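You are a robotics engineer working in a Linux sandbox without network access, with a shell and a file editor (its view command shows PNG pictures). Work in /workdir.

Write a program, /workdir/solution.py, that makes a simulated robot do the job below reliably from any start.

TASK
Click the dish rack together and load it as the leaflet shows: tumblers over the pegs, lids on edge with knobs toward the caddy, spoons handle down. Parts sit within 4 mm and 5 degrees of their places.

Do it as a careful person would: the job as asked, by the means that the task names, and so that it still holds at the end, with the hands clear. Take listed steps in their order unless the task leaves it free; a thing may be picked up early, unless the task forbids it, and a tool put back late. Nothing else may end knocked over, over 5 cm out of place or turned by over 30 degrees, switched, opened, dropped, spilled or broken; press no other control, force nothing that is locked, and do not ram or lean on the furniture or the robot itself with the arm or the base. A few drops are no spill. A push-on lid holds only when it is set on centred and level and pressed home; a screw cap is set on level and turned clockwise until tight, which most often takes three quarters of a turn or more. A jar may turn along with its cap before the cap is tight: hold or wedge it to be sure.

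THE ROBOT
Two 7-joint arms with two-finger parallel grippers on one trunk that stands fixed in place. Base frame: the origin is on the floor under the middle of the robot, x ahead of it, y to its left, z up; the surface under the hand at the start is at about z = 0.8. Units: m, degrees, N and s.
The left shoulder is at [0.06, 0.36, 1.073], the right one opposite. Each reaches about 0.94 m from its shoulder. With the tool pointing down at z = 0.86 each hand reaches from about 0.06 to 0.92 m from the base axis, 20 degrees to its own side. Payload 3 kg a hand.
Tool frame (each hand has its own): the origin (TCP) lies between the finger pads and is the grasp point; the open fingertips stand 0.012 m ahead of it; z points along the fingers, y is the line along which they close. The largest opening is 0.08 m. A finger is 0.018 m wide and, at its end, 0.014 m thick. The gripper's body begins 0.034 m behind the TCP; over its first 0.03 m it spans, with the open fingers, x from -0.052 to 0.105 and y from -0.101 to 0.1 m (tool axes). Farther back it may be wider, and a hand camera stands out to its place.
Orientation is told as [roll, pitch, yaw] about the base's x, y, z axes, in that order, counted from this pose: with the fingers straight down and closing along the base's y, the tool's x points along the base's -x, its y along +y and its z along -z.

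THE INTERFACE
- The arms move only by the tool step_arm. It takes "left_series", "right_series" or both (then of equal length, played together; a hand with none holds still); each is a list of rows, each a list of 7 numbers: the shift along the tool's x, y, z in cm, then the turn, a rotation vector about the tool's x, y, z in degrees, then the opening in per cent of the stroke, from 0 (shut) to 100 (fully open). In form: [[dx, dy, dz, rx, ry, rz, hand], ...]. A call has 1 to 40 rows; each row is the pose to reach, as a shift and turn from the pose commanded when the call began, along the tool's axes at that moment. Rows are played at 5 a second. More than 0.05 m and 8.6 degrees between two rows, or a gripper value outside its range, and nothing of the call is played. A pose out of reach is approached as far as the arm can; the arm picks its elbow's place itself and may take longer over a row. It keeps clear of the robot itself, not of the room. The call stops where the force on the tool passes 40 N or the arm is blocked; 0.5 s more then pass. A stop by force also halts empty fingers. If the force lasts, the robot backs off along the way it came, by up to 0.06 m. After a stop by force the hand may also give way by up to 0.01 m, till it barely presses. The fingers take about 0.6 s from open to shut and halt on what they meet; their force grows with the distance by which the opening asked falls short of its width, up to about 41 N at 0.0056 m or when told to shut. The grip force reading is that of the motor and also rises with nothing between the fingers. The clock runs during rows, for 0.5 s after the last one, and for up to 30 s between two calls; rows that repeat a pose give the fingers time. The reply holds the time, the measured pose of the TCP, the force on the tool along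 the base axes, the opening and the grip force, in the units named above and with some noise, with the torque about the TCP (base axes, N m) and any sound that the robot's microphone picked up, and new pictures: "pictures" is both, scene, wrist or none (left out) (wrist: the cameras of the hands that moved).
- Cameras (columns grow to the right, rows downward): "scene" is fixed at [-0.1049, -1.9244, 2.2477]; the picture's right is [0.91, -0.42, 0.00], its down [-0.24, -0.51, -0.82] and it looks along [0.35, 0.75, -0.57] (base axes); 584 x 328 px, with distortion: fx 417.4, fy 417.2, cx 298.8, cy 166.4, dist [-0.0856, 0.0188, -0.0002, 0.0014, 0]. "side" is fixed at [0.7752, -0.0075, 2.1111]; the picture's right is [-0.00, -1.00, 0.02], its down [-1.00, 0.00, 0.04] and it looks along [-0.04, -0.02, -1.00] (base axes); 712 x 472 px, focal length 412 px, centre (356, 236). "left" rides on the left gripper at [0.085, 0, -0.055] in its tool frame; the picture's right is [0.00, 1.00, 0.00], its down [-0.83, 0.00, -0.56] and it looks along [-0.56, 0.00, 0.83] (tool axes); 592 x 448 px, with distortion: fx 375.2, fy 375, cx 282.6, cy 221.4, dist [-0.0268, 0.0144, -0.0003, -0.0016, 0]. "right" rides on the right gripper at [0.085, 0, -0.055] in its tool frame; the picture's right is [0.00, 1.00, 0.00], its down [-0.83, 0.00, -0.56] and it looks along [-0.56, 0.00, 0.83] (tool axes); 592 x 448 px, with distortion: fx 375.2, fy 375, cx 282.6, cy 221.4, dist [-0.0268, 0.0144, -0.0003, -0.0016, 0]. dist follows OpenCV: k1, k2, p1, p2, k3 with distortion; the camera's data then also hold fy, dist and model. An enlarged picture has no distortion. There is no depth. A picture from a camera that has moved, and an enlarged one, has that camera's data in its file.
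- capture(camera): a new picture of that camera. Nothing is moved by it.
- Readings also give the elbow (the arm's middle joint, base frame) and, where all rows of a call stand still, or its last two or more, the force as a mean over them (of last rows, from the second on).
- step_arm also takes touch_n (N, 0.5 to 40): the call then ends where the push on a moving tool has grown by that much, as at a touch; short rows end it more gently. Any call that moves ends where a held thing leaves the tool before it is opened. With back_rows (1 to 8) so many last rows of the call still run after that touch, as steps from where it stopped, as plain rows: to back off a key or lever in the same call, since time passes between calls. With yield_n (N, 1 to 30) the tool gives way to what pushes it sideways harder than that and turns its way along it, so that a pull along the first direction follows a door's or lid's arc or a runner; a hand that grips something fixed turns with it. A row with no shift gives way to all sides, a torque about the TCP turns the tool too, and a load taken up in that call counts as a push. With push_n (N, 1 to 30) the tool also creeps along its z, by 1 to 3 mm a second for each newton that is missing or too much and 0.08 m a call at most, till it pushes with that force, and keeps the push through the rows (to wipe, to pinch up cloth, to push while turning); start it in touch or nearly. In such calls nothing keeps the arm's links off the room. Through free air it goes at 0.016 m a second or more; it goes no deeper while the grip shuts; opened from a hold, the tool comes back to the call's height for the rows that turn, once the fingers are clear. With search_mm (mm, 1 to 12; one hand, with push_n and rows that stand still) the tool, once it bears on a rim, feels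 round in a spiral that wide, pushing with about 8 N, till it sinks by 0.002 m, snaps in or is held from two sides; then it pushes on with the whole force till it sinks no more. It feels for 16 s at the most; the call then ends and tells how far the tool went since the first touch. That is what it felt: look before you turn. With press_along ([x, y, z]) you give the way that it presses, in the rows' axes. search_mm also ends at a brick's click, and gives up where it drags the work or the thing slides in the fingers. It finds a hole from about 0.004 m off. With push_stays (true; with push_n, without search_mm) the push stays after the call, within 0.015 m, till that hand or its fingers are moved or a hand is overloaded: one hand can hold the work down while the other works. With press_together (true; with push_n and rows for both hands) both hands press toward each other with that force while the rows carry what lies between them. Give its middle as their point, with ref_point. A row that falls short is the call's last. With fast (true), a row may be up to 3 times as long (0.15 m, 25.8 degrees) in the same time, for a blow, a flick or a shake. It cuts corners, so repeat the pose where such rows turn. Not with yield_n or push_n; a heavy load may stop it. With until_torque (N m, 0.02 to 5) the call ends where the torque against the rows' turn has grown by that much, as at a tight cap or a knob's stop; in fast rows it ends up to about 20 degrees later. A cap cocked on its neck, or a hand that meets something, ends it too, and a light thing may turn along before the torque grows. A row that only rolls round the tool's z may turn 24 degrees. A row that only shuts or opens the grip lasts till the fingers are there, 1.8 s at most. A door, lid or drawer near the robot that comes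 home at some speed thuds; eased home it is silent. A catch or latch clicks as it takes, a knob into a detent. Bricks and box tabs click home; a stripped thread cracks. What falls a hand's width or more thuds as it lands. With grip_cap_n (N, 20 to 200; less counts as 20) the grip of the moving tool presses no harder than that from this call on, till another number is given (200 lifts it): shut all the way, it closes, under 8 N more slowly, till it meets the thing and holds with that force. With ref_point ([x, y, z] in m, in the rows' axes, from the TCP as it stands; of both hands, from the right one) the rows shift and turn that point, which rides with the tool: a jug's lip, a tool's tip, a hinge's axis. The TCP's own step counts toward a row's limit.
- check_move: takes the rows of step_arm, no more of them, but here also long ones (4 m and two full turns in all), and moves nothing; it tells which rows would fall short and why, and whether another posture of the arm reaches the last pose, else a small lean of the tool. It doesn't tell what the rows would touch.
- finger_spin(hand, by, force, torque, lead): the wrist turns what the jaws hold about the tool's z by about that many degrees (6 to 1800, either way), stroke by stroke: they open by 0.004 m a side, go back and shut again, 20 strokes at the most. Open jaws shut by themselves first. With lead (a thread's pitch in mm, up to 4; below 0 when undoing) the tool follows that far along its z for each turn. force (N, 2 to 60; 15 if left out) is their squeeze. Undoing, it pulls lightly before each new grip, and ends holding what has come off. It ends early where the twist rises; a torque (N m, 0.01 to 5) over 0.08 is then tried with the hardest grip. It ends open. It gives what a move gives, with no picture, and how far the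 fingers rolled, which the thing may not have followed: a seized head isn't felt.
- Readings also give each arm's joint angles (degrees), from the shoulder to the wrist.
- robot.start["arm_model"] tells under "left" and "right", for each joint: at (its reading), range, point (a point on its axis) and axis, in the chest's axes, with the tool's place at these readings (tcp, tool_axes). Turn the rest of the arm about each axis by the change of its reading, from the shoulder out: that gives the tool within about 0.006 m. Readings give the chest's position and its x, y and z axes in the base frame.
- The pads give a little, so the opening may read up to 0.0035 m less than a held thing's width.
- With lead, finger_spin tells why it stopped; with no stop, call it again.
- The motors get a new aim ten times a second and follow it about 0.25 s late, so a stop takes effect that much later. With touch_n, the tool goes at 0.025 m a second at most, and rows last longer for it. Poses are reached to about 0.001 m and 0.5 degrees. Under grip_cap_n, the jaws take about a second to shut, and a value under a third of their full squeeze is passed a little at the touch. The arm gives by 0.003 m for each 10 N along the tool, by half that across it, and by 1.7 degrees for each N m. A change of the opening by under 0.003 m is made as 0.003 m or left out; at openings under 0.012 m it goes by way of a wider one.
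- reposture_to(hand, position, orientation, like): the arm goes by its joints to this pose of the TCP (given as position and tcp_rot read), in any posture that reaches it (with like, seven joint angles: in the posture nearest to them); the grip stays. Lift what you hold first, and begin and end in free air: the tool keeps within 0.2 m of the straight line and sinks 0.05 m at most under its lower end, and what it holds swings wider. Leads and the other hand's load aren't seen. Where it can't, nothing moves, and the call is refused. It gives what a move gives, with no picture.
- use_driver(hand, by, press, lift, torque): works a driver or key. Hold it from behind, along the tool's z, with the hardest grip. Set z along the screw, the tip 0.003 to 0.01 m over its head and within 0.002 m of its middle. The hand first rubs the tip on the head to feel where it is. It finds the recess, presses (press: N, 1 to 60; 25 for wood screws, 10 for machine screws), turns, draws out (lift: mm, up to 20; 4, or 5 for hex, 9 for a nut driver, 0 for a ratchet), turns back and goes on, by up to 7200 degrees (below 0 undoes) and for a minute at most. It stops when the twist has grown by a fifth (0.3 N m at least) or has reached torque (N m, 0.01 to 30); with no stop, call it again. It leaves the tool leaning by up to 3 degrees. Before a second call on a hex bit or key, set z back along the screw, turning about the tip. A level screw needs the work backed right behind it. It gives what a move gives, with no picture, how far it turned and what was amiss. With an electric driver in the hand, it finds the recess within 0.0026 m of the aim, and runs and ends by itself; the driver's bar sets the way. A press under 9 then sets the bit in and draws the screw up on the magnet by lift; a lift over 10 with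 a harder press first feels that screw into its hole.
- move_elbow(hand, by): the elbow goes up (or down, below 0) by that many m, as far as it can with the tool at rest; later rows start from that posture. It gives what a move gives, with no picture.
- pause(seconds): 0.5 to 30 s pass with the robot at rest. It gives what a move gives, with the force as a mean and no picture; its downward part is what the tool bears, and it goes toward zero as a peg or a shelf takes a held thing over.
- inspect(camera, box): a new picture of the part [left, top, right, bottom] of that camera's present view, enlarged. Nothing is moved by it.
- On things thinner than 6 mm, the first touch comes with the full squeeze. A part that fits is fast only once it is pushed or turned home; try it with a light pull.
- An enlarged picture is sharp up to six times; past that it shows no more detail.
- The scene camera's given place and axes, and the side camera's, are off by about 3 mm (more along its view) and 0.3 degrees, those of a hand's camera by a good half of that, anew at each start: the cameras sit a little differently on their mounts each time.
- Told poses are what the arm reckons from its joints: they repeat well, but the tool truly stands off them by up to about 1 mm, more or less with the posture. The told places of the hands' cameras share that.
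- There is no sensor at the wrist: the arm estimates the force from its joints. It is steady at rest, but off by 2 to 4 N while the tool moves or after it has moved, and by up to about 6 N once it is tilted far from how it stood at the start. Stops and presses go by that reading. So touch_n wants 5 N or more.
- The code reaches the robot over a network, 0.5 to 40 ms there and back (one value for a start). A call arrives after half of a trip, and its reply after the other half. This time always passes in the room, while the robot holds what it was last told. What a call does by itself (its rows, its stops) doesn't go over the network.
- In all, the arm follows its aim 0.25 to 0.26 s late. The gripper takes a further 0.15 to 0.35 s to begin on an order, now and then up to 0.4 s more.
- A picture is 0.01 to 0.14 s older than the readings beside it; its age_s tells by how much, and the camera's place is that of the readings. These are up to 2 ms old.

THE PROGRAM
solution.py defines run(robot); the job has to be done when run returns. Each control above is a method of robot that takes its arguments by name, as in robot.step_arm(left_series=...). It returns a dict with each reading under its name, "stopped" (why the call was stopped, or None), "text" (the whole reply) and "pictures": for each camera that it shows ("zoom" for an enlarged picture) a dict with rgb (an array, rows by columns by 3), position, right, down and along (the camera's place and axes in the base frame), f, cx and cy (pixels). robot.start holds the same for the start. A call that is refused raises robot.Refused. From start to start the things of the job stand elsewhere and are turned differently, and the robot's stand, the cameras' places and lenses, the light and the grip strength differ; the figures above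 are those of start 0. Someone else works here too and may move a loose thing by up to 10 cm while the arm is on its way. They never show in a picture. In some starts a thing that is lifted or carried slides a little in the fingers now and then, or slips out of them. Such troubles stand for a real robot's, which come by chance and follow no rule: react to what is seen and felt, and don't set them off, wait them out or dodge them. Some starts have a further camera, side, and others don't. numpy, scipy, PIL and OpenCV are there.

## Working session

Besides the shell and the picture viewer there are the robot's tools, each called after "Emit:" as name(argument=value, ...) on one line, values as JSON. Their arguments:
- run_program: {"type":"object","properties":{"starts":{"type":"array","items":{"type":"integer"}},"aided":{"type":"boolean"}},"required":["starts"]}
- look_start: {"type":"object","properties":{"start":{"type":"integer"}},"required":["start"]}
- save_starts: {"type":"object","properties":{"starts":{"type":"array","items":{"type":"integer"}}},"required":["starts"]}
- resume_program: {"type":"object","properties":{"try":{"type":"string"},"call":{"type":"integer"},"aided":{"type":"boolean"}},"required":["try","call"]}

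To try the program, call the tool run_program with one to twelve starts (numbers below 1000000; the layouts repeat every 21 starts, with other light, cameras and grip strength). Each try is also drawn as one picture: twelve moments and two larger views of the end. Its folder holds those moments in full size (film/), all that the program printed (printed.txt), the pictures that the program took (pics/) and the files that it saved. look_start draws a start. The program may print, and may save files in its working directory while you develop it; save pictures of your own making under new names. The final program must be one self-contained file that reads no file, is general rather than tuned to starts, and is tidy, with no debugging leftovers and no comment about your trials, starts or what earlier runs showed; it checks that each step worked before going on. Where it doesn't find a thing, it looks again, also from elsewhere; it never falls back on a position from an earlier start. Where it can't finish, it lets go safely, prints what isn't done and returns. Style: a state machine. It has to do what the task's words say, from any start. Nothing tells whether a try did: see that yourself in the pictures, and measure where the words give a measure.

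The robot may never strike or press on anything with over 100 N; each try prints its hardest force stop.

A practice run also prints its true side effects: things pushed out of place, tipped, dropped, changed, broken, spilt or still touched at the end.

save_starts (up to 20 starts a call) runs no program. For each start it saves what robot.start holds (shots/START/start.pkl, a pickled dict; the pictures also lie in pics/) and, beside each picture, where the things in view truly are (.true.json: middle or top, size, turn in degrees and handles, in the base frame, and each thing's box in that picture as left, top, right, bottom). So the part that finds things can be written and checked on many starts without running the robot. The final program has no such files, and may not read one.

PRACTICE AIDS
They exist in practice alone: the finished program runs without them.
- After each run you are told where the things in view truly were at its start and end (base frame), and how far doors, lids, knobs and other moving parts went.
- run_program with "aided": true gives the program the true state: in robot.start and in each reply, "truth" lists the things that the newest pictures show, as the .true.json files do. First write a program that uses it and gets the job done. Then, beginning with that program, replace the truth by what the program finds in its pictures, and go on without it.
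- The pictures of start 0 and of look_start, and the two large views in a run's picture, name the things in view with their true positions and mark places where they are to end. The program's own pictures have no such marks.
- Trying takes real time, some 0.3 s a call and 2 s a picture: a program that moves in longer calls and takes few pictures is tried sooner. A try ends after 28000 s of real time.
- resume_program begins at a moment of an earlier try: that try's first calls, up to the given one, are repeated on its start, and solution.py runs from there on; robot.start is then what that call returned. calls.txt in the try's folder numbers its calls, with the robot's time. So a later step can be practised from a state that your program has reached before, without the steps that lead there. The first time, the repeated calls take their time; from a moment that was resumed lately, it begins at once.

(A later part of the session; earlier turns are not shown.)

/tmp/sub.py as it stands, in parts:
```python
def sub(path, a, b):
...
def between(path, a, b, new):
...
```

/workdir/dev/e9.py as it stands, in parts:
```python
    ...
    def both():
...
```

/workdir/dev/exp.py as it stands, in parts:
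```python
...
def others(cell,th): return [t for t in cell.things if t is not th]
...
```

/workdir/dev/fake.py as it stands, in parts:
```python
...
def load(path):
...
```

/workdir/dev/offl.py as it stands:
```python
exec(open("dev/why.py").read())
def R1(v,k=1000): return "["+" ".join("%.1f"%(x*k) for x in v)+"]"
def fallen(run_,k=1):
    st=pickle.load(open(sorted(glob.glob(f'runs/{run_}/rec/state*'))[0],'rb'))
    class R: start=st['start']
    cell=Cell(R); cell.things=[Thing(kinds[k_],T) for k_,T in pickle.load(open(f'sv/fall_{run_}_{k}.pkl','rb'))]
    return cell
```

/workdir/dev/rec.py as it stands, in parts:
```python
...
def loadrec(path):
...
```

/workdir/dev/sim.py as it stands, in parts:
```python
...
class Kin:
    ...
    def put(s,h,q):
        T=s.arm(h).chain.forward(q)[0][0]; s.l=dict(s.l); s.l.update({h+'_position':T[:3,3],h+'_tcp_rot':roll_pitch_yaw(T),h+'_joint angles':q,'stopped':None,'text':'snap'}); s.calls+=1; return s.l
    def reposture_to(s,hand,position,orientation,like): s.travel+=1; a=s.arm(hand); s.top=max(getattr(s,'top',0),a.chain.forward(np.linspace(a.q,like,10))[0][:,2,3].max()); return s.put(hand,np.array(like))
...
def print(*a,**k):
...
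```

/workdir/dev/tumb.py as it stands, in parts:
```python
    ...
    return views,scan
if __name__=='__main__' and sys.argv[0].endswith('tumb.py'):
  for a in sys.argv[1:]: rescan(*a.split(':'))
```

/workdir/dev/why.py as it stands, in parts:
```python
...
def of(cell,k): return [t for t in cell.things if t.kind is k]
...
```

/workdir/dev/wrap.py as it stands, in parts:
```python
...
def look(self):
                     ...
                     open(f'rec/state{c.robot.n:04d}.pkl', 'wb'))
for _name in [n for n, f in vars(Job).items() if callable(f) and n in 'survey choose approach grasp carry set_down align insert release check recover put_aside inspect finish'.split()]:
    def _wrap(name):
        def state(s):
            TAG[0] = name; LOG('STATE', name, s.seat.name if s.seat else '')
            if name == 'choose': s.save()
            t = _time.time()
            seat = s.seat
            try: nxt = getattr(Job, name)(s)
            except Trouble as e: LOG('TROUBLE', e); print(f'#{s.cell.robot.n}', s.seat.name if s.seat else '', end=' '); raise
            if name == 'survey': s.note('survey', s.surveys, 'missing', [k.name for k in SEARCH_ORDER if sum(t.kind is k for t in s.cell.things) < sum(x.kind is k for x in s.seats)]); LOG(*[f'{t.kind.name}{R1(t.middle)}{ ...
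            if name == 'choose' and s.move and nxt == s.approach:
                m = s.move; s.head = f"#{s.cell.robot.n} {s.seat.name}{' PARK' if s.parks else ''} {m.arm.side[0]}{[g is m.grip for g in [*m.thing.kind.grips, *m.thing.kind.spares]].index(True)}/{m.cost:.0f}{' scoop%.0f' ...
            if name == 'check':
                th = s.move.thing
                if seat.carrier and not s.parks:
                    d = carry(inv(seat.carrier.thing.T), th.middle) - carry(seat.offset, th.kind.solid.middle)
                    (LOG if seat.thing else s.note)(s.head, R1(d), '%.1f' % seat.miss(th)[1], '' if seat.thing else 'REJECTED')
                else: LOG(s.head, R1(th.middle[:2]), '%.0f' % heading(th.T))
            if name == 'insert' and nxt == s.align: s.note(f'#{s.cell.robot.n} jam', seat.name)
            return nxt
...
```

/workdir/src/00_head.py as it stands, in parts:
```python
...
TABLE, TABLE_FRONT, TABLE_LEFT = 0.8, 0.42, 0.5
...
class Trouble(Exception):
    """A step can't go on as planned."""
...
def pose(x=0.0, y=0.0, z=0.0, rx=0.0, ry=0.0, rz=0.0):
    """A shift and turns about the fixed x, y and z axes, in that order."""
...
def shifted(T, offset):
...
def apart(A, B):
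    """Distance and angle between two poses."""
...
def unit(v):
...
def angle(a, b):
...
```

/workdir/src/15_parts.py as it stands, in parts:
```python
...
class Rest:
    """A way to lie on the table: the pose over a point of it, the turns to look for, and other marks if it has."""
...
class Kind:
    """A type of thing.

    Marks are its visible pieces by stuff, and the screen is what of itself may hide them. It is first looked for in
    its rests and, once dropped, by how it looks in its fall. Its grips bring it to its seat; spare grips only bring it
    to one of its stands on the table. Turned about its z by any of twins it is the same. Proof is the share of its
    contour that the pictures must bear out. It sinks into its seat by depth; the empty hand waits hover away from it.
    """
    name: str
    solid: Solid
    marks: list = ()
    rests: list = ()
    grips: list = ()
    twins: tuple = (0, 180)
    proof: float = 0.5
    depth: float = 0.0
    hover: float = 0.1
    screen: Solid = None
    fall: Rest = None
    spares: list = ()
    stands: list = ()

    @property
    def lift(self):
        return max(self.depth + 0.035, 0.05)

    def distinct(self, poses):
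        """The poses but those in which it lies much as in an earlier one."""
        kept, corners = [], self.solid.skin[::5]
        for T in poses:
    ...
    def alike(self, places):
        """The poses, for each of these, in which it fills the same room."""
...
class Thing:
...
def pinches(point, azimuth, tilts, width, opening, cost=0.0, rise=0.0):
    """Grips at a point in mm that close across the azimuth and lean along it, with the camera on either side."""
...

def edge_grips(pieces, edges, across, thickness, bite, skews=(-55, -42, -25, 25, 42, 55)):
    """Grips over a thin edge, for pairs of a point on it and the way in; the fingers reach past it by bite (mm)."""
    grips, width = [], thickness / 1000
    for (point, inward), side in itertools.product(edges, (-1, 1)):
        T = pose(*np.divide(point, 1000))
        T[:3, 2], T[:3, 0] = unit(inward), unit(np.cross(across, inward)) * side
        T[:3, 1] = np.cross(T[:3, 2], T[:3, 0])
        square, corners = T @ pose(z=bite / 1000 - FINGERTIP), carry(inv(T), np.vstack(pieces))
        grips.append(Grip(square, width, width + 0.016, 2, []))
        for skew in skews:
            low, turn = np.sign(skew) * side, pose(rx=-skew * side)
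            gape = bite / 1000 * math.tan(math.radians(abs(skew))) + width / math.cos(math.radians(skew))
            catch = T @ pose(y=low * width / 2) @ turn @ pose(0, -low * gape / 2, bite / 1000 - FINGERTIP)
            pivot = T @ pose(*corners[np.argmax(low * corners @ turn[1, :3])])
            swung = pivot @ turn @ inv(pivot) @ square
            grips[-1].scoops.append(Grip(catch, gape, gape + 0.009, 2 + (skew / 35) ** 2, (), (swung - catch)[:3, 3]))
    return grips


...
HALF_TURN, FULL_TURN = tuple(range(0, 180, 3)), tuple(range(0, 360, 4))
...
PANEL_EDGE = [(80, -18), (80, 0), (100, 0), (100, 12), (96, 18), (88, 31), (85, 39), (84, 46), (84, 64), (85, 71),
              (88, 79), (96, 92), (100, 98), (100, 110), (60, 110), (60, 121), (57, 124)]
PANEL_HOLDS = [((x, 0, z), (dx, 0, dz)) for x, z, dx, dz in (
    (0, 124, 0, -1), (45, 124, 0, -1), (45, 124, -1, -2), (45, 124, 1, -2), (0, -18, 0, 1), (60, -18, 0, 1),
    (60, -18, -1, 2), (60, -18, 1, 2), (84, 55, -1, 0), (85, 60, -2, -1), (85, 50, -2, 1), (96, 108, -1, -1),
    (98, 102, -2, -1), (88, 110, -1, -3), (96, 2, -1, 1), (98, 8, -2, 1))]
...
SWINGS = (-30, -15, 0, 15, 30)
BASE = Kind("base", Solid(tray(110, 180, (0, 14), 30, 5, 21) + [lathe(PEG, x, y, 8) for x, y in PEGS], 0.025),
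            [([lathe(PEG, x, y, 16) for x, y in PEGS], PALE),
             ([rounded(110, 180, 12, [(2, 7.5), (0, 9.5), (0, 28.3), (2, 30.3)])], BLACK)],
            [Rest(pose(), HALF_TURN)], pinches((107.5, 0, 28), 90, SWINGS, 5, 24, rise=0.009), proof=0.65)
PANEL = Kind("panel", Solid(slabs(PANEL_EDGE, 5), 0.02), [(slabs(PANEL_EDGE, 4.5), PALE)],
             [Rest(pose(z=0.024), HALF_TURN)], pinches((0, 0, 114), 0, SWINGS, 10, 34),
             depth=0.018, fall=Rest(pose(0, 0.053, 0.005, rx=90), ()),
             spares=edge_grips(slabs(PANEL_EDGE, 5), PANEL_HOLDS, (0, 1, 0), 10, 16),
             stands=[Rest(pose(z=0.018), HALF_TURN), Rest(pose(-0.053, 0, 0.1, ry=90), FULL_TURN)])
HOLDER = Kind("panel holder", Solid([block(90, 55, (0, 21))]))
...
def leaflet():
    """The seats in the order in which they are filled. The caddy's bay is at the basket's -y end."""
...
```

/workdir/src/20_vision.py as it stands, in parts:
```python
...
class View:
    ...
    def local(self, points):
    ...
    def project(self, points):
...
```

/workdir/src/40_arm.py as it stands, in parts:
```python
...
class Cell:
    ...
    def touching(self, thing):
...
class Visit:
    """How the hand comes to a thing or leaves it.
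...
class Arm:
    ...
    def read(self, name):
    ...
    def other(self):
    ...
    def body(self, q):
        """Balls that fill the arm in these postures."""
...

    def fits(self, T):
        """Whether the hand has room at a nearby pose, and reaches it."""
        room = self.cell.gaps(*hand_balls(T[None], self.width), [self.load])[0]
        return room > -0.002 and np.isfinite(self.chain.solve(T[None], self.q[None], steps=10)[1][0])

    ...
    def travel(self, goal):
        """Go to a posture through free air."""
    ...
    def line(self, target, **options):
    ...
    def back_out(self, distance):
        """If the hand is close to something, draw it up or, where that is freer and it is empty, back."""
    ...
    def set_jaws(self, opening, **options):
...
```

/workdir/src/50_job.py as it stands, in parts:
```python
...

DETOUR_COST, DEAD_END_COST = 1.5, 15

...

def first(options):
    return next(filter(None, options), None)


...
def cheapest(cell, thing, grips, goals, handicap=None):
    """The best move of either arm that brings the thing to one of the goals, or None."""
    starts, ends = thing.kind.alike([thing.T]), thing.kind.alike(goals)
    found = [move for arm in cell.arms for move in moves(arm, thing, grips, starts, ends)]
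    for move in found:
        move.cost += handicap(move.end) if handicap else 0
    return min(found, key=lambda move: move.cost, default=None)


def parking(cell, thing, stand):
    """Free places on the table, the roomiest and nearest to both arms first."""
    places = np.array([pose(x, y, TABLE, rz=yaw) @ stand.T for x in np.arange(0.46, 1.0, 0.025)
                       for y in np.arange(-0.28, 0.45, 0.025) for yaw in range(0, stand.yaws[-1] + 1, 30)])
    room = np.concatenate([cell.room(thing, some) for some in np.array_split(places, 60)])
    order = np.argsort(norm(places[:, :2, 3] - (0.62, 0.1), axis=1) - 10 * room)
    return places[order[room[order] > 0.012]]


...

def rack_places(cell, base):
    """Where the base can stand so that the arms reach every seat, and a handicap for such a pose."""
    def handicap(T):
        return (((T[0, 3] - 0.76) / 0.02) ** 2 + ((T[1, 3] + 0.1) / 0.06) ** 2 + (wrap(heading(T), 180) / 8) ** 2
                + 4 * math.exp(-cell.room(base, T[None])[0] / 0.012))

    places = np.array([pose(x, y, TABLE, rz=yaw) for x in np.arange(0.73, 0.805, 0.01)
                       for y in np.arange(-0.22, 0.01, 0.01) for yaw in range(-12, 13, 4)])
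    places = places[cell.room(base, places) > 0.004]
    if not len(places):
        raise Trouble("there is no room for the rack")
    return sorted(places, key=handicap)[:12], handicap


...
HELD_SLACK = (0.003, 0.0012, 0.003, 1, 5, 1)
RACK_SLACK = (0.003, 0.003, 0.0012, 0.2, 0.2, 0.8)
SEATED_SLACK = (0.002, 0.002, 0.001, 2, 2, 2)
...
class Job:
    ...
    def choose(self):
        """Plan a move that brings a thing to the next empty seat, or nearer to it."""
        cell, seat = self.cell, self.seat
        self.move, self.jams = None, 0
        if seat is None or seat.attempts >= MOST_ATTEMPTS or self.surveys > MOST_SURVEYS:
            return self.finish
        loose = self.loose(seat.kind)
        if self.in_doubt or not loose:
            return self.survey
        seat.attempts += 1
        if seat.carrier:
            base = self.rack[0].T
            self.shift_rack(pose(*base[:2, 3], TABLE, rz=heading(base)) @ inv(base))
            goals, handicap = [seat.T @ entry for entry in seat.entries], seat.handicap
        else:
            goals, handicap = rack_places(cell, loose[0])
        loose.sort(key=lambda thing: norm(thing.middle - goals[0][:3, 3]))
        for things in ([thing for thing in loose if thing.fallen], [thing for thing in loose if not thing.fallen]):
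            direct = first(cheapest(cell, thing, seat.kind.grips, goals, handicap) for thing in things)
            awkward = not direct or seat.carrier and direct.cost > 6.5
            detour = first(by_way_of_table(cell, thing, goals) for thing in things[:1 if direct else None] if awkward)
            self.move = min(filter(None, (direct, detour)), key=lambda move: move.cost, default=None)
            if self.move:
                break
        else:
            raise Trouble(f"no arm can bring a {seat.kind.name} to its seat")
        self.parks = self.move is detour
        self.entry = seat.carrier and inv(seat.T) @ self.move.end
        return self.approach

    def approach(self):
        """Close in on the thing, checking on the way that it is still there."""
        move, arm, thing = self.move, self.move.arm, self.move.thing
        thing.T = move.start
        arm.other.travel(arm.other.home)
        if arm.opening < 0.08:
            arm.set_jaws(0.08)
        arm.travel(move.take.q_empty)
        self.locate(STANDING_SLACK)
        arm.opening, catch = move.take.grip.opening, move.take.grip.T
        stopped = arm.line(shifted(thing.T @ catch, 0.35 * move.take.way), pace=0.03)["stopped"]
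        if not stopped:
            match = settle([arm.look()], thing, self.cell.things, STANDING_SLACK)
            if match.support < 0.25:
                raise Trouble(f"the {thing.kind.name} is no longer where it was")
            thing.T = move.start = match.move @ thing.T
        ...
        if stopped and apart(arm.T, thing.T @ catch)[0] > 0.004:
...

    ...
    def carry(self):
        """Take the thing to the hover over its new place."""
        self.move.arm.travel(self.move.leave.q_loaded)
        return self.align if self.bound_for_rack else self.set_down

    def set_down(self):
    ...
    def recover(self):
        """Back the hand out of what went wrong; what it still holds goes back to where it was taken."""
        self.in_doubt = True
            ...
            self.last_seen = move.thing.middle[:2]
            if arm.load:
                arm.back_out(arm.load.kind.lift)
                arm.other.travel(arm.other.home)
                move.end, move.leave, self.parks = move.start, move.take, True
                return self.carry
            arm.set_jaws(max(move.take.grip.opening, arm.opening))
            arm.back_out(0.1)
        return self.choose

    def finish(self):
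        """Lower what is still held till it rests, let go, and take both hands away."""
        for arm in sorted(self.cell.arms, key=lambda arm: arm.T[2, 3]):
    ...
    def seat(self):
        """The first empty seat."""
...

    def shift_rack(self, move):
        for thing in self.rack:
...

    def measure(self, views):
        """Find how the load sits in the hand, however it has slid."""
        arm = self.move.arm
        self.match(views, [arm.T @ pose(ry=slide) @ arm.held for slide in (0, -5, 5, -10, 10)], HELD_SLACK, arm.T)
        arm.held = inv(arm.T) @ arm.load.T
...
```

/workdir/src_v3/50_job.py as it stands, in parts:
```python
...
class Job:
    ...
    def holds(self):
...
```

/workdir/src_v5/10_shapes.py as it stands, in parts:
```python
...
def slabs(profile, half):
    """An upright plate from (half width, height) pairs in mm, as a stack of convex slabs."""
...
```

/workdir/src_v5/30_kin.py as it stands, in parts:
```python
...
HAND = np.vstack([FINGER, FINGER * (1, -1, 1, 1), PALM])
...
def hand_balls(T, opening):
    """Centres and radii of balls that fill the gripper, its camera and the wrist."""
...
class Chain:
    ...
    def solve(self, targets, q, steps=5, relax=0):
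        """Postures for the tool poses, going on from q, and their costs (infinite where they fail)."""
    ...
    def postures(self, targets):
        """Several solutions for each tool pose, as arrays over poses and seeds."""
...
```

```bash
cd /workdir && cp -r src src_v6 && cat dev/sub.py && cat > /tmp/ed1.py <<'EOF'
exec(open('/workdir/dev/sub.py').read())
between(J, 'DETOUR_COST, DEAD_END_COST', 'def first(', '''DETOUR_COST, HANDOVER_COST = 1.5, 4
HANDS_APART = 0.012


@dataclass
class Move:
    """Which arm takes a thing with which grip, where it leaves it, and the other arm's move if that takes it over."""
    cost: float
    arm: Arm
    thing: Thing
    grip: Grip
    start: np.ndarray
    take: Visit
    end: np.ndarray
    leave: Visit
    onward: "Move" = None


def best(options):
    return min(filter(None, options), key=lambda move: move.cost, default=None)


''')
between(J, 'def parking(', 'def rack_places(', '''def halts(arm, thing, grips, places):
    """For each grip that serves the thing at one of the places, a move that begins and ends there; cheapest first."""
    places = thing.kind.alike(places)
    costs, visits = arm.visits(thing, grips, places)
    found = [Move(costs[g, p], arm, thing, grips[g], places[p], visits[g, p], places[p], visits[g, p])
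             for g, p in enumerate(costs.argmin(1)) if np.isfinite(costs[g, p])]
    return sorted(found, key=lambda move: move.cost)


def parking(cell, thing):
    """Free places on the table, the roomiest and nearest to both arms first."""
    places = np.array([pose(x, y, TABLE, rz=yaw) @ rest.T for x in np.arange(0.46, 1.0, 0.025)
                       for y in np.arange(-0.28, 0.45, 0.025) for rest in thing.kind.rests
                       for yaw in range(0, rest.yaws[-1] + 1, 30)])
    room = np.concatenate([cell.room(thing, some) for some in np.array_split(places, 60)])
    order = np.argsort(norm(places[:, :2, 3] - (0.62, 0.1), axis=1) - 10 * room)
    return places[order[room[order] > 0.012]]


def by_way_of_table(cell, thing, goals):
    """The first of two moves that bring a thing to a goal by setting it down in between, with the cost of both."""
    kind = thing.kind
    there, onward = ([found for arm in cell.arms if (found := halts(arm, thing, kind.grips, places))]
                     for places in ([thing.T], goals))
    if not (there and onward and kind.steady):
        return None

    def costs(options, places):
        total = np.vstack([found[0].arm.visits(thing, [move.grip for move in found], kind.alike(places))[0]
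                           + [[move.cost] for move in found] for found in options])
        return total.reshape(len(total), len(places), -1).min((0, 2))

    places, batch = parking(cell, thing), 4000 // (len(kind.grips) * len(kind.twins))
    least, place = np.inf, None
    for k in range(0, min(len(places), 40 * batch), batch):
        if least < 5 + k / batch:
            break
        some = places[k:k + batch]
        total = costs(there, some)
        if np.isfinite(total).any():
            total[np.isfinite(total)] += costs(onward, some[np.isfinite(total)])
        if total.min() < least:
            least, place = total.min(), some[total.argmin()]
    move = None if place is None else cheapest(cell, thing, kind.grips, [place])
    return move and replace(move, cost=least + DETOUR_COST)


def meeting(giving, taking, twin):
    """Join a move of one arm to a move of the other in free air, where the thing counts as turned by twin."""
    rng, thing, cell = np.random.default_rng(0), giving.thing, giving.arm.cell
    tools = np.array([giving.grip.T, twin @ taking.grip.T])
    aims = [(0.3, -2 * move.arm.chain.shoulder[1], -0.6) for move in (giving, taking)]
    places = np.array([pose(*spot) for spot in rng.uniform((0.56, -0.15, 0.96), (0.7, 0.15, 1.14), (40, 3))])
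    for place in places:
        place[:3, :3] = Rotation.align_vectors(unit(rng.normal(aims, 0.4)), tools[:, :3, 2])[0].as_matrix()
    places = places @ pose(*-thing.kind.solid.middle)
    total, visits = 8 * (places[:, 2, 3] - TABLE) + np.where(cell.room(thing, places) > 0.03, 0, np.inf), []
    for move, T in zip((giving, taking), tools):
        cost, found = move.arm.holds(thing, move.grip, places @ T)
        total, visits = total + move.cost + cost, [*visits, found]
    for k in np.argsort(total)[:np.isfinite(total).sum()]:
        (links, radii), (others, sizes) = (move.arm.body(found[k].q_loaded) for move, found in zip((giving, taking), visits))
        gaps = cdist(links[0], others[0]) - radii[:, None] - sizes
        if min(gaps[len(HAND):].min(), gaps[:, len(HAND):].min()) > 0.03:
            return replace(giving, cost=total[k] + HANDOVER_COST, end=places[k], leave=visits[0][k],
                           onward=replace(taking, start=places[k] @ twin, take=visits[1][k]))
    return None


def by_way_of_hand(cell, thing, goals):
    """The first of two moves that bring a thing to a goal by passing it to the other hand, with the cost of both."""
    def swept(grip, twin):
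        centres, radii = hand_balls(np.array([twin @ grip.T @ pose(z=-back) for back in (0, 0.03, 0.06)]), grip.opening)
        return centres.reshape(-1, 3), np.tile(radii, 3)

    kind, pairs = thing.kind, []
    for arm in cell.arms:
        for giving, taking in itertools.product(halts(arm, thing, [*kind.grips, *kind.spares], [thing.T])[:10],
                                                halts(arm.other, thing, kind.grips, goals)[:4]):
            own, radii = swept(giving.grip, pose())
            gap, turn = max(((cdist(own, swept(taking.grip, pose(rz=turn))[0]) - radii[:, None] - radii).min(), turn)
                            for turn in kind.twins)
            if gap > HANDS_APART:
                pairs.append((giving.cost + taking.cost + 0.03 / gap, giving, taking, pose(rz=turn)))
    return best(meeting(*pair) for _, *pair in sorted(pairs, key=lambda pair: pair[0])[:16])


''')
sub(J, '''    return min(found, key=lambda move: move.cost, default=None)
''', '''    return best(found)
''')
sub(A, '''    def fits(self, T):''', '''    def holds(self, thing, grip, contacts):
        """Costs and visits for the grip on a thing that is held in free air, with the tool at each of these poses."""
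        ways = -thing.kind.hover * contacts[:, :3, 2]
        q, cost = self.chain.postures(contacts)
        q, cost = q[np.arange(len(q)), cost.argmin(1)], cost.min(1)
        back, extra = self.chain.solve(shifted(contacts, ways), q, steps=10)
        gap = np.minimum(*(self.cell.gaps(*self.body(posture), [thing]) for posture in (q, back)))
        return (np.where(gap > 0.025, cost + 0.3 * extra, np.inf),
                [Visit(grip, np.zeros(3), *visit) for visit in zip(ways, back, q)])

    def fits(self, T):''')
sub(P, '''    stands: list = ()
''', '''    steady: bool = True
''')
sub(P, '''(0, 1, 0), 10, 16),
             stands=[Rest(pose(z=0.018), HALF_TURN), Rest(pose(-0.053, 0, 0.1, ry=90), FULL_TURN)])''', '''(0, 1, 0), 10, 16), steady=False)''')
sub(P, '''Its grips bring it to its seat; spare grips only bring it
    to one of its stands on the table. Turned about its z by any of twins it is the same.''', '''Its grips bring it to its seat; spare grips only serve to
    pass it to the other hand. If steady, it may be stood on the table. Turned about its z by any of twins it is the same.''')
between(J, '''        for things in ([thing for thing in loose if thing.fallen]''', '''    def approach(self):''', '''        for things in ([thing for thing in loose if thing.fallen], [thing for thing in loose if not thing.fallen]):
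            things = [thing for thing in things if not self.in_the_way(thing, goals[0])]
            direct = first(cheapest(cell, thing, seat.kind.grips, goals, handicap) for thing in things)
            awkward = not direct or seat.carrier and direct.cost > 6.5
            detour = first(best(way(cell, thing, goals) for way in (by_way_of_table, by_way_of_hand)[:1 + thing.fallen])
                           for thing in things[:1 if direct else None] if awkward)
            self.move = best([direct, detour])
            if self.move:
                break
        else:
            raise Trouble(f"no arm can bring a {seat.kind.name} to its seat")
        self.parks = self.move is detour
        self.entry = seat.carrier and inv(seat.T) @ (self.move.onward or self.move).end
        return self.approach

''')
sub(J, '''        return self.align if self.bound_for_rack else self.set_down
''', '''        return self.hand_over if self.move.onward else self.align if self.bound_for_rack else self.set_down

    def hand_over(self):
        """Let the other hand take the thing, then open the first one and take it away."""
        move, onward, thing = self.move, self.move.onward, self.move.thing
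        giver, taker, twin = move.arm, onward.arm, inv(move.end) @ onward.start
        taker.travel(onward.take.q_empty)
        taker.opening = onward.grip.opening
        for back, options in ((0.35 * thing.kind.hover, {}), (0, {"touch_n": 10})):
            self.measure([taker.look(), giver.look()], PASSED_SLACK)
            contact = thing.T @ twin @ onward.grip.T @ pose(z=-back)
            if taker.line(contact, pace=0.02, **options)["stopped"] and apart(taker.T, contact)[0] > 0.004:
                raise Trouble(f"the hand met something on its way to the {thing.kind.name}")
        taker.set_jaws(0.0)
        if abs(taker.width - onward.grip.width) > 0.0035:
            raise Trouble(f"the jaws missed the {thing.kind.name}")
        giver.load, taker.load, taker.held, taker.grip = None, thing, inv(taker.T) @ thing.T @ twin, onward.grip
        self.move, self.parks = onward, False
        giver.set_jaws(move.grip.opening)
        giver.line(giver.T @ pose(z=-thing.kind.hover), pace=0.025)
        giver.set_jaws(0.08)
        giver.travel(giver.home)
        return self.carry
''')
between(J, '''            if arm.load:
                arm.back_out(arm.load.kind.lift)''', '''            arm.set_jaws(max(move.take''', '''            if arm.load:
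                if move.onward:
                    arm.other.set_jaws(move.onward.grip.opening)
                    arm.other.back_out(0.06)
                arm.back_out(arm.load.kind.lift)
                arm.other.travel(arm.other.home)
                free = parking(self.cell, move.thing)[:60] if Thing(move.thing.kind, move.start).fallen else ()
                spot = len(free) and first(halts(arm, move.thing, [move.grip], free)) or move
                self.move, self.parks = replace(move, end=spot.start, leave=spot.take, onward=None), True
                return self.carry
''')
sub(J, '''what it still holds goes back to where it was taken."""''', '''what it still holds goes back to where it stood, or to a free place."""''')
sub(J, '''    def shift_rack(self, move):''', '''    def in_the_way(self, thing, goal):
        """Whether another loose thing lies where this one is to go."""
        there = self.cell.touching(Thing(thing.kind, goal))
        return any(other.fallen and other is not thing and other not in self.rack for other in there if other.kind.grips)

    def shift_rack(self, move):''')
sub(J, '''    def measure(self, views):''', '''    def measure(self, views, slack=HELD_SLACK):''')
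sub(J, '''(0, -5, 5, -10, 10)], HELD_SLACK, arm.T)''', '''(0, -5, 5, -10, 10)], slack, arm.T)''')
sub(J, '''RACK_SLACK =''', '''PASSED_SLACK = (0.004, 0.003, 0.004, 3, 6, 3)
RACK_SLACK =''')
EOF
python /tmp/ed1.py && sed -i "s/'survey choose approach grasp carry set_down/'survey choose approach grasp carry hand_over set_down/; s/{' PARK' if s.parks else ''}/{' HAND' if m.onward else ' PARK' if s.parks else ''}/" dev/wrap.py && sed -n 20,36p src/50_job.py
```

```text
def sub(path, a, b):
    s=open(path).read(); assert s.count(a)==1, (path,s.count(a),a); open(path,'w').write(s.replace(a,b))
def between(path, a, b, new):
    s=open(path).read(); i=s.index(a); j=s.index(b,i); open(path,'w').write(s[:i]+new+s[j:])
H,S,P,V,K,A,J=['/workdir/src/'+x for x in ('00_head.py','10_shapes.py','15_parts.py','20_vision.py','30_kin.py','40_arm.py','50_job.py')]
    onward: "Move" = None


def best(options):
    return min(filter(None, options), key=lambda move: move.cost, default=None)


def first(options):
    return next(filter(None, options), None)


def moves(arm, thing, grips, starts, ends):
    """The cheapest move of one arm to each end that it can reach."""
    found = []
    take_cost, takes = arm.visits(thing, grips, starts)
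    usable = np.flatnonzero(np.isfinite(take_cost).any(1))
    if not len(usable):
```

```bash
cd /workdir && export OMP_NUM_THREADS=1 && cat > dev/keep.py <<'EOF'
# save the things of the state after survey k of a run as sv/fall_RUN_k.pkl
import sys,glob,pickle
for a in sys.argv[1:]:
    r,k=a.split(':'); n=int(sorted(glob.glob(f'runs/{r}/rec/*survey*'))[int(k)][-15:-11])
    st=[p for p in sorted(glob.glob(f'runs/{r}/rec/state*')) if int(p[-8:-4])>n][0]; print(r,k,st)
    pickle.dump(pickle.load(open(st,'rb'))['things'],open(f'sv/fall_{r}_{k}.pkl','wb'))
EOF
python dev/keep.py 035_start0:1 035_start1:1 035_start2:2 035_start2:4 035_start3:1 035_start3:2 035_start5:1 035_start10:1 035_start12:1 035_start12:2
cat > dev/plan_fall.py <<'EOF'
exec(open("dev/offl.py").read())
def seated(cell):
    seats=leaflet()
    seats[0].thing=of(cell,BASE)[0]
    for s in seats[1:]:
        if not s.carrier.thing: continue
        for t in of(cell,s.kind):
            if norm(t.middle-carry(s.T,s.kind.solid.middle))<0.012: s.thing=t
    return seats
def plan(name):
    r,k=name.rsplit('_',1); cell=fallen(r,k); seats=seated(cell); rack=[s.thing for s in seats if s.thing]; seat=[s for s in seats if not s.thing][0]
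    for a in cell.arms: cell.reading={**cell.reading,a.side+'_joint angles':a.home}
    goals=[seat.T@e for e in seat.entries]
    for th in [t for t in of(cell,seat.kind) if t not in rack and t.fallen]:
        t0=time.time(); gs=[*th.kind.grips,*th.kind.spares]; idx=lambda g:[x is g for x in gs].index(True)
        hs=[halts(a,th,gs,[th.T]) for a in cell.arms]; d=cheapest(cell,th,th.kind.grips,goals); m=by_way_of_hand(cell,th,goals); p=by_way_of_table(cell,th,goals)
        print(name,seat.name,R1(th.middle),'tilt %.0f'%angle(th.T[:3,1]*np.sign(th.T[2,1]),(0,0,1)),[len(h) for h in hs],'direct',d and round(d.cost,1),'table',p and round(p.cost,1),'hand',m and f"{m.cost:.1f} {m.arm.side[0]}{idx(m.grip)}->{idx(m.onward.grip)} sc{apart(m.take.grip.T,m.grip.T)[1]:.0f} {R1(carry(m.end,th.kind.solid.middle))}",'%.0fs'%(time.time()-t0),flush=True)
if __name__=='__main__' and sys.argv[0].endswith('plan_fall.py'):
    for name in sys.argv[1:]: plan(name)
EOF
L=$(ls sv | grep fall_ | sed 's/fall_//; s/.pkl//'); python dev/plan_fall.py $(echo "$L" | head -12) > /tmp/a.txt 2>&1 & python dev/plan_fall.py $(echo "$L" | tail -n +13) > /tmp/b.txt 2>&1; wait; cat /tmp/a.txt /tmp/b.txt
```

```text
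035_start0 1 runs/035_start0/rec/state0102.pkl
035_start1 1 runs/035_start1/rec/state0135.pkl
035_start2 2 runs/035_start2/rec/state0139.pkl
035_start2 4 runs/035_start2/rec/state0241.pkl
035_start3 1 runs/035_start3/rec/state0101.pkl
035_start3 2 runs/035_start3/rec/state0157.pkl
035_start5 1 runs/035_start5/rec/state0101.pkl
035_start10 1 runs/035_start10/rec/state0134.pkl
035_start12 1 runs/035_start12/rec/state0138.pkl
035_start12 2 runs/035_start12/rec/state0195.pkl
031_start19_1 caddy [555.8 398.6 829.7] tilt 19 [3, 3] direct 4.1 table 4.6 hand None 3s
031_start7_3 tumbler 6 [749.9 -296.3 824.7] tilt 90 [0, 0] direct None table None hand None 0s
032_start0_1 end panel 1 [760.3 201.3 823.8] tilt 16 [4, 0] direct None table None hand None 0s
032_start10_1 end panel 2 [642.1 -38.5 838.1] tilt 24 [3, 7] direct None table None hand None 0s
032_start11_1 end panel 2 [792.4 -276.1 840.2] tilt 20 [0, 8] direct None table None hand None 0s
032_start12_1 end panel 2 [666.5 -13.3 847.4] tilt 25 [1, 8] direct None table None hand 9.3 l30->5 sc55 [656.4 -33.3 984.3] 1s
/workdir/src/50_job.py:111: UserWarning: Optimal rotation is not uniquely or poorly defined for the given sets of vectors.
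  place[:3, :3] = Rotation.align_vectors(unit(rng.normal(aims, 0.4)), tools[:, :3, 2])[0].as_matrix()
032_start1_1 end panel 2 [764.6 -124.0 865.0] tilt 0 [6, 14] direct None table None hand 9.8 l18->5 sc42 [697.3 55.7 1077.1] 2s
032_start2_1 end panel 1 [665.0 229.8 825.0] tilt 18 [5, 4] direct None table None hand 8.5 r33->3 sc42 [689.8 140.4 962.6] 2s
032_start3_1 end panel 1 [660.4 76.8 834.7] tilt 0 [0, 1] direct None table None hand 11.8 r27->2 sc55 [564.0 65.8 962.9] 1s
032_start4_1 end panel 1 [673.5 119.6 833.1] tilt 3 [0, 0] direct None table None hand None 0s
032_start5_1 end panel 1 [665.3 127.8 833.8] tilt 5 [8, 8] direct None table None hand 9.8 r33->3 sc55 [689.8 140.4 962.6] 2s
032_start6_1 end panel 2 [697.1 96.5 891.9] tilt 64 [11, 10] direct None table None hand 7.6 l41->5 sc0 [602.0 -23.2 965.1] 2s
032_start8_1 end panel 1 [634.7 170.5 856.2] tilt 23 [3, 1] direct None table None hand 9.6 l34->0 sc0 [675.1 -6.0 1001.8] 2s
035_start0_1 end panel 1 [781.0 182.9 827.3] tilt 19 [2, 0] direct None table None hand None 0s
035_start10_1 end panel 2 [582.7 -5.8 826.3] tilt 11 [0, 0] direct None table None hand None 0s
035_start12_1 end panel 2 [644.2 -35.8 842.8] tilt 20 [6, 14] direct None table None hand None 1s
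035_start1_1 end panel 2 [630.0 26.0 842.6] tilt 23 [6, 8] direct None table None hand 9.5 l26->5 sc42 [564.0 65.8 962.9] 2s
035_start2_2 end panel 1 [652.5 212.7 823.8] tilt 11 [2, 0] direct None table None hand 9.7 l39->9 sc55 [656.4 -33.3 984.3] 1s
035_start2_4 end panel 1 [647.1 159.9 899.3] tilt 90 [27, 19] direct 1.3 table None hand 7.2 r35->6 sc0 [689.8 140.4 962.6] 2s
035_start3_1 end panel 1 [663.5 88.7 832.2] tilt 16 [8, 9] direct None table None hand 8.7 l33->6 sc42 [602.0 -23.2 965.1] 2s
035_start5_1 end panel 1 [671.4 165.0 832.9] tilt 4 [0, 0] direct None table None hand None 0s
```

```bash
cd /workdir && export OMP_NUM_THREADS=1 && cat > /tmp/p2.py <<'EOF'
exec(open("dev/plan_fall.py").read())
for name in sys.argv[1:]:
    r,k=name.rsplit('_',1); cell=fallen(r,k); seats=seated(cell); rack=[s.thing for s in seats if s.thing]; seat=[s for s in seats if not s.thing][0]
    goals=[seat.T@e for e in seat.entries]
    th=[t for t in of(cell,seat.kind) if t not in rack and t.fallen][0]; gs=[*th.kind.grips,*th.kind.spares]; idx=lambda g:[x is g for x in gs].index(True)
    print(name)
    for a in cell.arms:
        print('  ',a.side,'take',[(PANEL_HOLDS[(idx(m.grip)-10)//2][0][::2],round(m.cost)) if idx(m.grip)>9 else idx(m.grip) for m in halts(a,th,gs,[th.T])][:8],'seat',[(idx(m.grip),round(m.cost)) for m in halts(a,th,gs,goals)])
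EOF
python /tmp/p2.py 032_start0_1 032_start10_1 032_start11_1 035_start0_1 035_start12_1; python dev/land.py 035
```

```text
032_start0_1
   left take [((45, 124), 4), ((0, 124), 4), ((0, 124), 4), ((45, 124), 4)] seat [(6, 0), (3, 0), (5, 0), (4, 0), (2, 1), (7, 1), (0, 1), (9, 1), (12, 1), (36, 1), (10, 1), (11, 1), (16, 1), (13, 2), (14, 2), (37, 2), (15, 2), (33, 3), (32, 4)]
   right take [] seat [(33, 2), (37, 2), (36, 2), (15, 2), (14, 2), (32, 2)]
032_start10_1
   left take [((0, 124), 3), ((0, 124), 3), ((45, 124), 5)] seat [(35, 2), (33, 2), (29, 2), (32, 2), (27, 3), (34, 3)]
   right take [((88, 110), 3), ((0, 124), 3), ((0, 124), 3), ((45, 124), 4), ((88, 110), 4), ((45, 124), 5), ((96, 108), 5)] seat [(6, 0), (3, 0), (4, 0), (5, 0), (2, 1), (7, 1), (9, 1), (0, 1), (12, 1), (11, 1), (10, 1), (36, 2), (16, 2), (13, 2), (14, 2), (37, 2), (15, 2), (33, 3)]
032_start11_1
   left take [] seat [(35, 2), (33, 2), (29, 2), (32, 2), (34, 3), (27, 3)]
   right take [((60, -18), 3), ((60, -18), 3), ((60, -18), 3), ((60, -18), 4), ((60, -18), 4), ((0, -18), 4), ((0, -18), 4), ((60, -18), 5)] seat [(5, 0), (4, 0), (6, 0), (3, 0), (2, 1), (7, 1), (9, 1), (0, 1), (12, 1), (10, 1), (11, 1), (13, 2), (16, 2), (36, 2), (14, 2), (37, 2), (15, 2), (33, 3), (32, 4)]
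035_start0_1
   left take [((0, -18), 3), ((0, -18), 3)] seat [(3, 0), (6, 0), (4, 0), (5, 0), (2, 1), (7, 1), (0, 1), (9, 1), (12, 1), (36, 1), (10, 1), (11, 1), (16, 1), (14, 2), (13, 2), (37, 2), (15, 2), (33, 3), (32, 4), (35, 5)]
   right take [] seat [(33, 2), (37, 2), (36, 2), (15, 2), (14, 2), (32, 2)]
035_start12_1
   left take [((45, 124), 3), ((45, 124), 3), ((0, 124), 3), ((0, 124), 3), ((45, 124), 3), ((45, 124), 3)] seat [(33, 2), (35, 2), (29, 2), (32, 2), (27, 2), (34, 3)]
   right take [((96, 108), 2), ((45, 124), 3), ((45, 124), 3), ((88, 110), 4), ((45, 124), 4), ((85, 60), 4), ((0, 124), 4), ((0, 124), 4)] seat [(6, 0), (3, 0), (5, 0), (4, 0), (7, 0), (2, 0), (9, 1), (0, 1), (12, 1), (10, 1), (11, 1), (13, 1), (16, 1), (36, 2), (37, 2), (14, 2), (15, 2), (33, 3), (35, 4), (29, 4), (27, 5)]
```

```bash
cd /workdir && export OMP_NUM_THREADS=1 && cat > /tmp/ed2.py <<'EOF'
exec(open('/workdir/dev/sub.py').read())
between(J, 'def by_way_of_hand(', 'def rack_places(', '''def relays(givings, takings):
    """Moves that begin as one of givings and go on, in the other hand, as one of takings."""
    def swept(grip, twin):
        centres, radii = hand_balls(np.array([twin @ grip.T @ pose(z=-back) for back in (0, 0.04)]), grip.opening)
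        return centres.reshape(-1, 3), np.tile(radii, 2)

    pairs = []
    for giving, taking in itertools.product(givings, takings):
        own, radii = swept(giving.grip, pose())
        gap, turn = max(((cdist(own, swept(taking.grip, pose(rz=turn))[0]) - radii[:, None] - radii).min(), turn)
                        for turn in giving.thing.kind.twins)
        if gap > HANDS_APART:
            pairs.append((giving.cost + taking.cost + 0.03 / gap, giving, taking, pose(rz=turn)))
    return list(filter(None, (meeting(*pair) for _, *pair in sorted(pairs, key=lambda pair: pair[0])[:20])))


def by_way_of_hand(cell, thing, goals):
    """The first of the moves that bring a thing to a goal by passing it to the other hand, and back if need be."""
    grips = [*thing.kind.grips, *thing.kind.spares]
    firsts = {arm: halts(arm, thing, grips, [thing.T])[:10] for arm in cell.arms}
    lasts = {arm: halts(arm, thing, thing.kind.grips, goals)[:3] for arm in cell.arms}
    once = best(move for arm in cell.arms for move in relays(firsts[arm], lasts[arm.other]))
    return once or best(move for arm in cell.arms if firsts[arm] for move in relays(
        firsts[arm], relays([Move(grip.cost, arm.other, thing, grip) for grip in grips], lasts[arm][:1])))


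''')
sub(J, '''    start: np.ndarray
    take: Visit
    end: np.ndarray
    leave: Visit
''', '''    start: np.ndarray = None
    take: Visit = None
    end: np.ndarray = None
    leave: Visit = None
''')
sub(J, '''    onward: "Move" = None
''', '''    onward: "Move" = None

    @property
    def last(self):
        return self.onward.last if self.onward else self
''')
sub(J, '(self.move.onward or self.move).end', 'self.move.last.end')
sub(J, 'self.move, self.parks = onward, False', 'self.move, self.parks = onward, bool(onward.onward)')
sub(J, '''Rotation.align_vectors(unit(rng.normal(aims, 0.4)), tools[:, :3, 2])[0].as_matrix()''', '''Rotation.align_vectors(unit(rng.normal(aims, 0.4)), rng.normal(tools[:, :3, 2], 0.01))[0].as_matrix()''')
sub(P, '''    (0, 124, 0, -1), (45, 124, 0, -1),''', '''    (45, 124, 0, -1),''')
sub(P, '''[Rest(pose(z=0.024), HALF_TURN)], pinches((0, 0, 114), 0, SWINGS, 10, 34),
''', '''[Rest(pose(z=0.024), HALF_TURN)], pinches((0, 0, 114), 0, SWINGS, 10, 34)
             + edge_grips(slabs(PANEL_EDGE, 5), [((0, 0, 124), (0, 0, -1))], (0, 1, 0), 10, 16),
''')
sub(P, 'skews=(-55, -42, -25, 25, 42, 55)', 'skews=(-65, -55, -42, -25, 25, 42, 55, 65)')
EOF
python /tmp/ed2.py && sed -i 's/{idx(m.grip)}->{idx(m.onward.grip)}/{idx(m.grip)}->{idx(m.onward.grip)}->{m.onward.onward and idx(m.last.grip)}/' dev/plan_fall.py
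L=$(ls sv | grep fall_ | sed 's/fall_//; s/.pkl//'); python dev/plan_fall.py $(echo "$L" | head -12) > /tmp/a.txt 2>&1 & python dev/plan_fall.py $(echo "$L" | tail -n +13) > /tmp/b.txt 2>&1; wait; cat /tmp/a.txt /tmp/b.txt
```

```text
031_start19_1 caddy [555.8 398.6 829.7] tilt 19 [3, 3] direct 4.1 table 4.6 hand None 3s
031_start7_3 tumbler 6 [749.9 -296.3 824.7] tilt 90 [0, 0] direct None table None hand None 0s
032_start0_1 end panel 1 [760.3 201.3 823.8] tilt 16 [6, 0] direct 5.4 table None hand 17.2 l10->32->6 sc65 [593.5 112.9 970.5] 5s
032_start10_1 end panel 2 [642.1 -38.5 838.1] tilt 24 [4, 7] direct 5.0 table None hand 15.9 r36->32->6 sc55 [593.5 112.9 970.5] 5s
032_start11_1 end panel 2 [792.4 -276.1 840.2] tilt 20 [0, 10] direct None table None hand 17.6 r20->32->5 sc55 [587.9 132.6 1025.7] 5s
032_start12_1 end panel 2 [666.5 -13.3 847.4] tilt 25 [14, 19] direct 6.3 table None hand 9.0 l28->5->None sc65 [593.5 112.9 970.5] 2s
032_start1_1 end panel 2 [764.6 -124.0 865.0] tilt 0 [8, 18] direct None table None hand 9.3 l18->3->None sc42 [593.5 112.9 970.5] 3s
032_start2_1 end panel 1 [665.0 229.8 825.0] tilt 18 [12, 4] direct None table None hand 9.3 r36->3->None sc42 [697.3 55.7 1077.1] 2s
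032_start3_1 end panel 1 [660.4 76.8 834.7] tilt 0 [0, 2] direct None table None hand 11.8 r20->6->None sc65 [672.3 127.1 1007.9] 1s
032_start4_1 end panel 1 [673.5 119.6 833.1] tilt 3 [2, 1] direct None table None hand 10.7 r41->3->None sc65 [593.5 112.9 970.5] 1s
032_start5_1 end panel 1 [665.3 127.8 833.8] tilt 5 [15, 12] direct None table None hand 9.4 r33->6->None sc65 [593.5 112.9 970.5] 2s
032_start6_1 end panel 2 [697.1 96.5 891.9] tilt 64 [11, 10] direct None table None hand 7.7 l41->4->None sc0 [593.5 112.9 970.5] 3s
032_start8_1 end panel 1 [634.7 170.5 856.2] tilt 23 [6, 1] direct None table None hand 9.4 l34->0->None sc0 [610.1 21.5 1017.9] 3s
035_start0_1 end panel 1 [781.0 182.9 827.3] tilt 19 [4, 0] direct None table None hand 17.5 l18->35->3 sc55 [593.5 112.9 970.5] 5s
035_start10_1 end panel 2 [582.7 -5.8 826.3] tilt 11 [1, 2] direct None table None hand 19.2 r15->32->3 sc65 [643.2 -48.6 1030.5] 5s
035_start12_1 end panel 2 [644.2 -35.8 842.8] tilt 20 [15, 19] direct 5.7 table None hand 10.4 l36->6->None sc65 [607.1 -104.9 1041.1] 1s
035_start1_1 end panel 2 [630.0 26.0 842.6] tilt 23 [12, 10] direct None table None hand 9.5 l26->4->None sc42 [593.5 112.9 970.5] 2s
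035_start2_2 end panel 1 [652.5 212.7 823.8] tilt 11 [8, 0] direct None table None hand 9.4 l39->0->None sc55 [593.5 112.9 970.5] 2s
035_start2_4 end panel 1 [647.1 159.9 899.3] tilt 90 [27, 19] direct 1.3 table None hand 7.9 l26->9->None sc0 [593.5 112.9 970.5] 3s
035_start3_1 end panel 1 [663.5 88.7 832.2] tilt 16 [10, 11] direct None table None hand 8.4 l32->6->None sc42 [593.5 112.9 970.5] 3s
035_start5_1 end panel 1 [671.4 165.0 832.9] tilt 4 [2, 2] direct 6.9 table None hand 19.1 l11->32->6 sc65 [610.1 21.5 1017.9] 9s
```

```bash
cd /workdir && export OMP_NUM_THREADS=1 && cat dev/crop.py && cat > /tmp/c.py <<'EOF'
exec(open('/workdir/dev/crop.py').read())
views=loadrec(sorted(glob.glob('runs/031_start19/rec/*survey*'))[1])[0]; p=np.array([0.556,0.399,0.83]); out=[]
for v in sorted(views,key=lambda v:norm(v.project(np.array([p]))[0]-v.centre))[:4]:
    uv=v.project(np.array([p]))[0]; r=0.15*v.focal[0]/v.local(np.array([p]))[0,2]; size=400
    M=np.array([[size/2/r,0,size/2-uv[0]*size/2/r],[0,size/2/r,size/2-uv[1]*size/2/r]])
    out.append(cv2.warpAffine(v.rgb,M,(size,size),flags=cv2.INTER_CUBIC)[...,::-1].copy())
cv2.imwrite('v/c.png',np.hstack(out))
EOF
python /tmp/c.py
```

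```text
exec(open('/workdir/dev/rec.py').read())
def crops(path, point, half=0.09, size=200):
    views,_,_,_=loadrec(path); out=[]
    for v in views:
        if v.sees(np.array([point]))[0]:
            uv=v.project(np.array([point]))[0]; z=v.local(np.array([point]))[0,2]; r=half*v.focal[0]/z
            M=np.array([[size/2/r,0,size/2-uv[0]*size/2/r],[0,size/2/r,size/2-uv[1]*size/2/r]])
            out.append(cv2.warpAffine(v.rgb,M,(size,size),flags=cv2.INTER_CUBIC)[...,::-1])
    return out
def grid(ims,cols,out):
    while len(ims)%cols: ims.append(ims[0]*0)
    cv2.imwrite(out,np.vstack([np.hstack(ims[i:i+cols]) for i in range(0,len(ims),cols)]))
```

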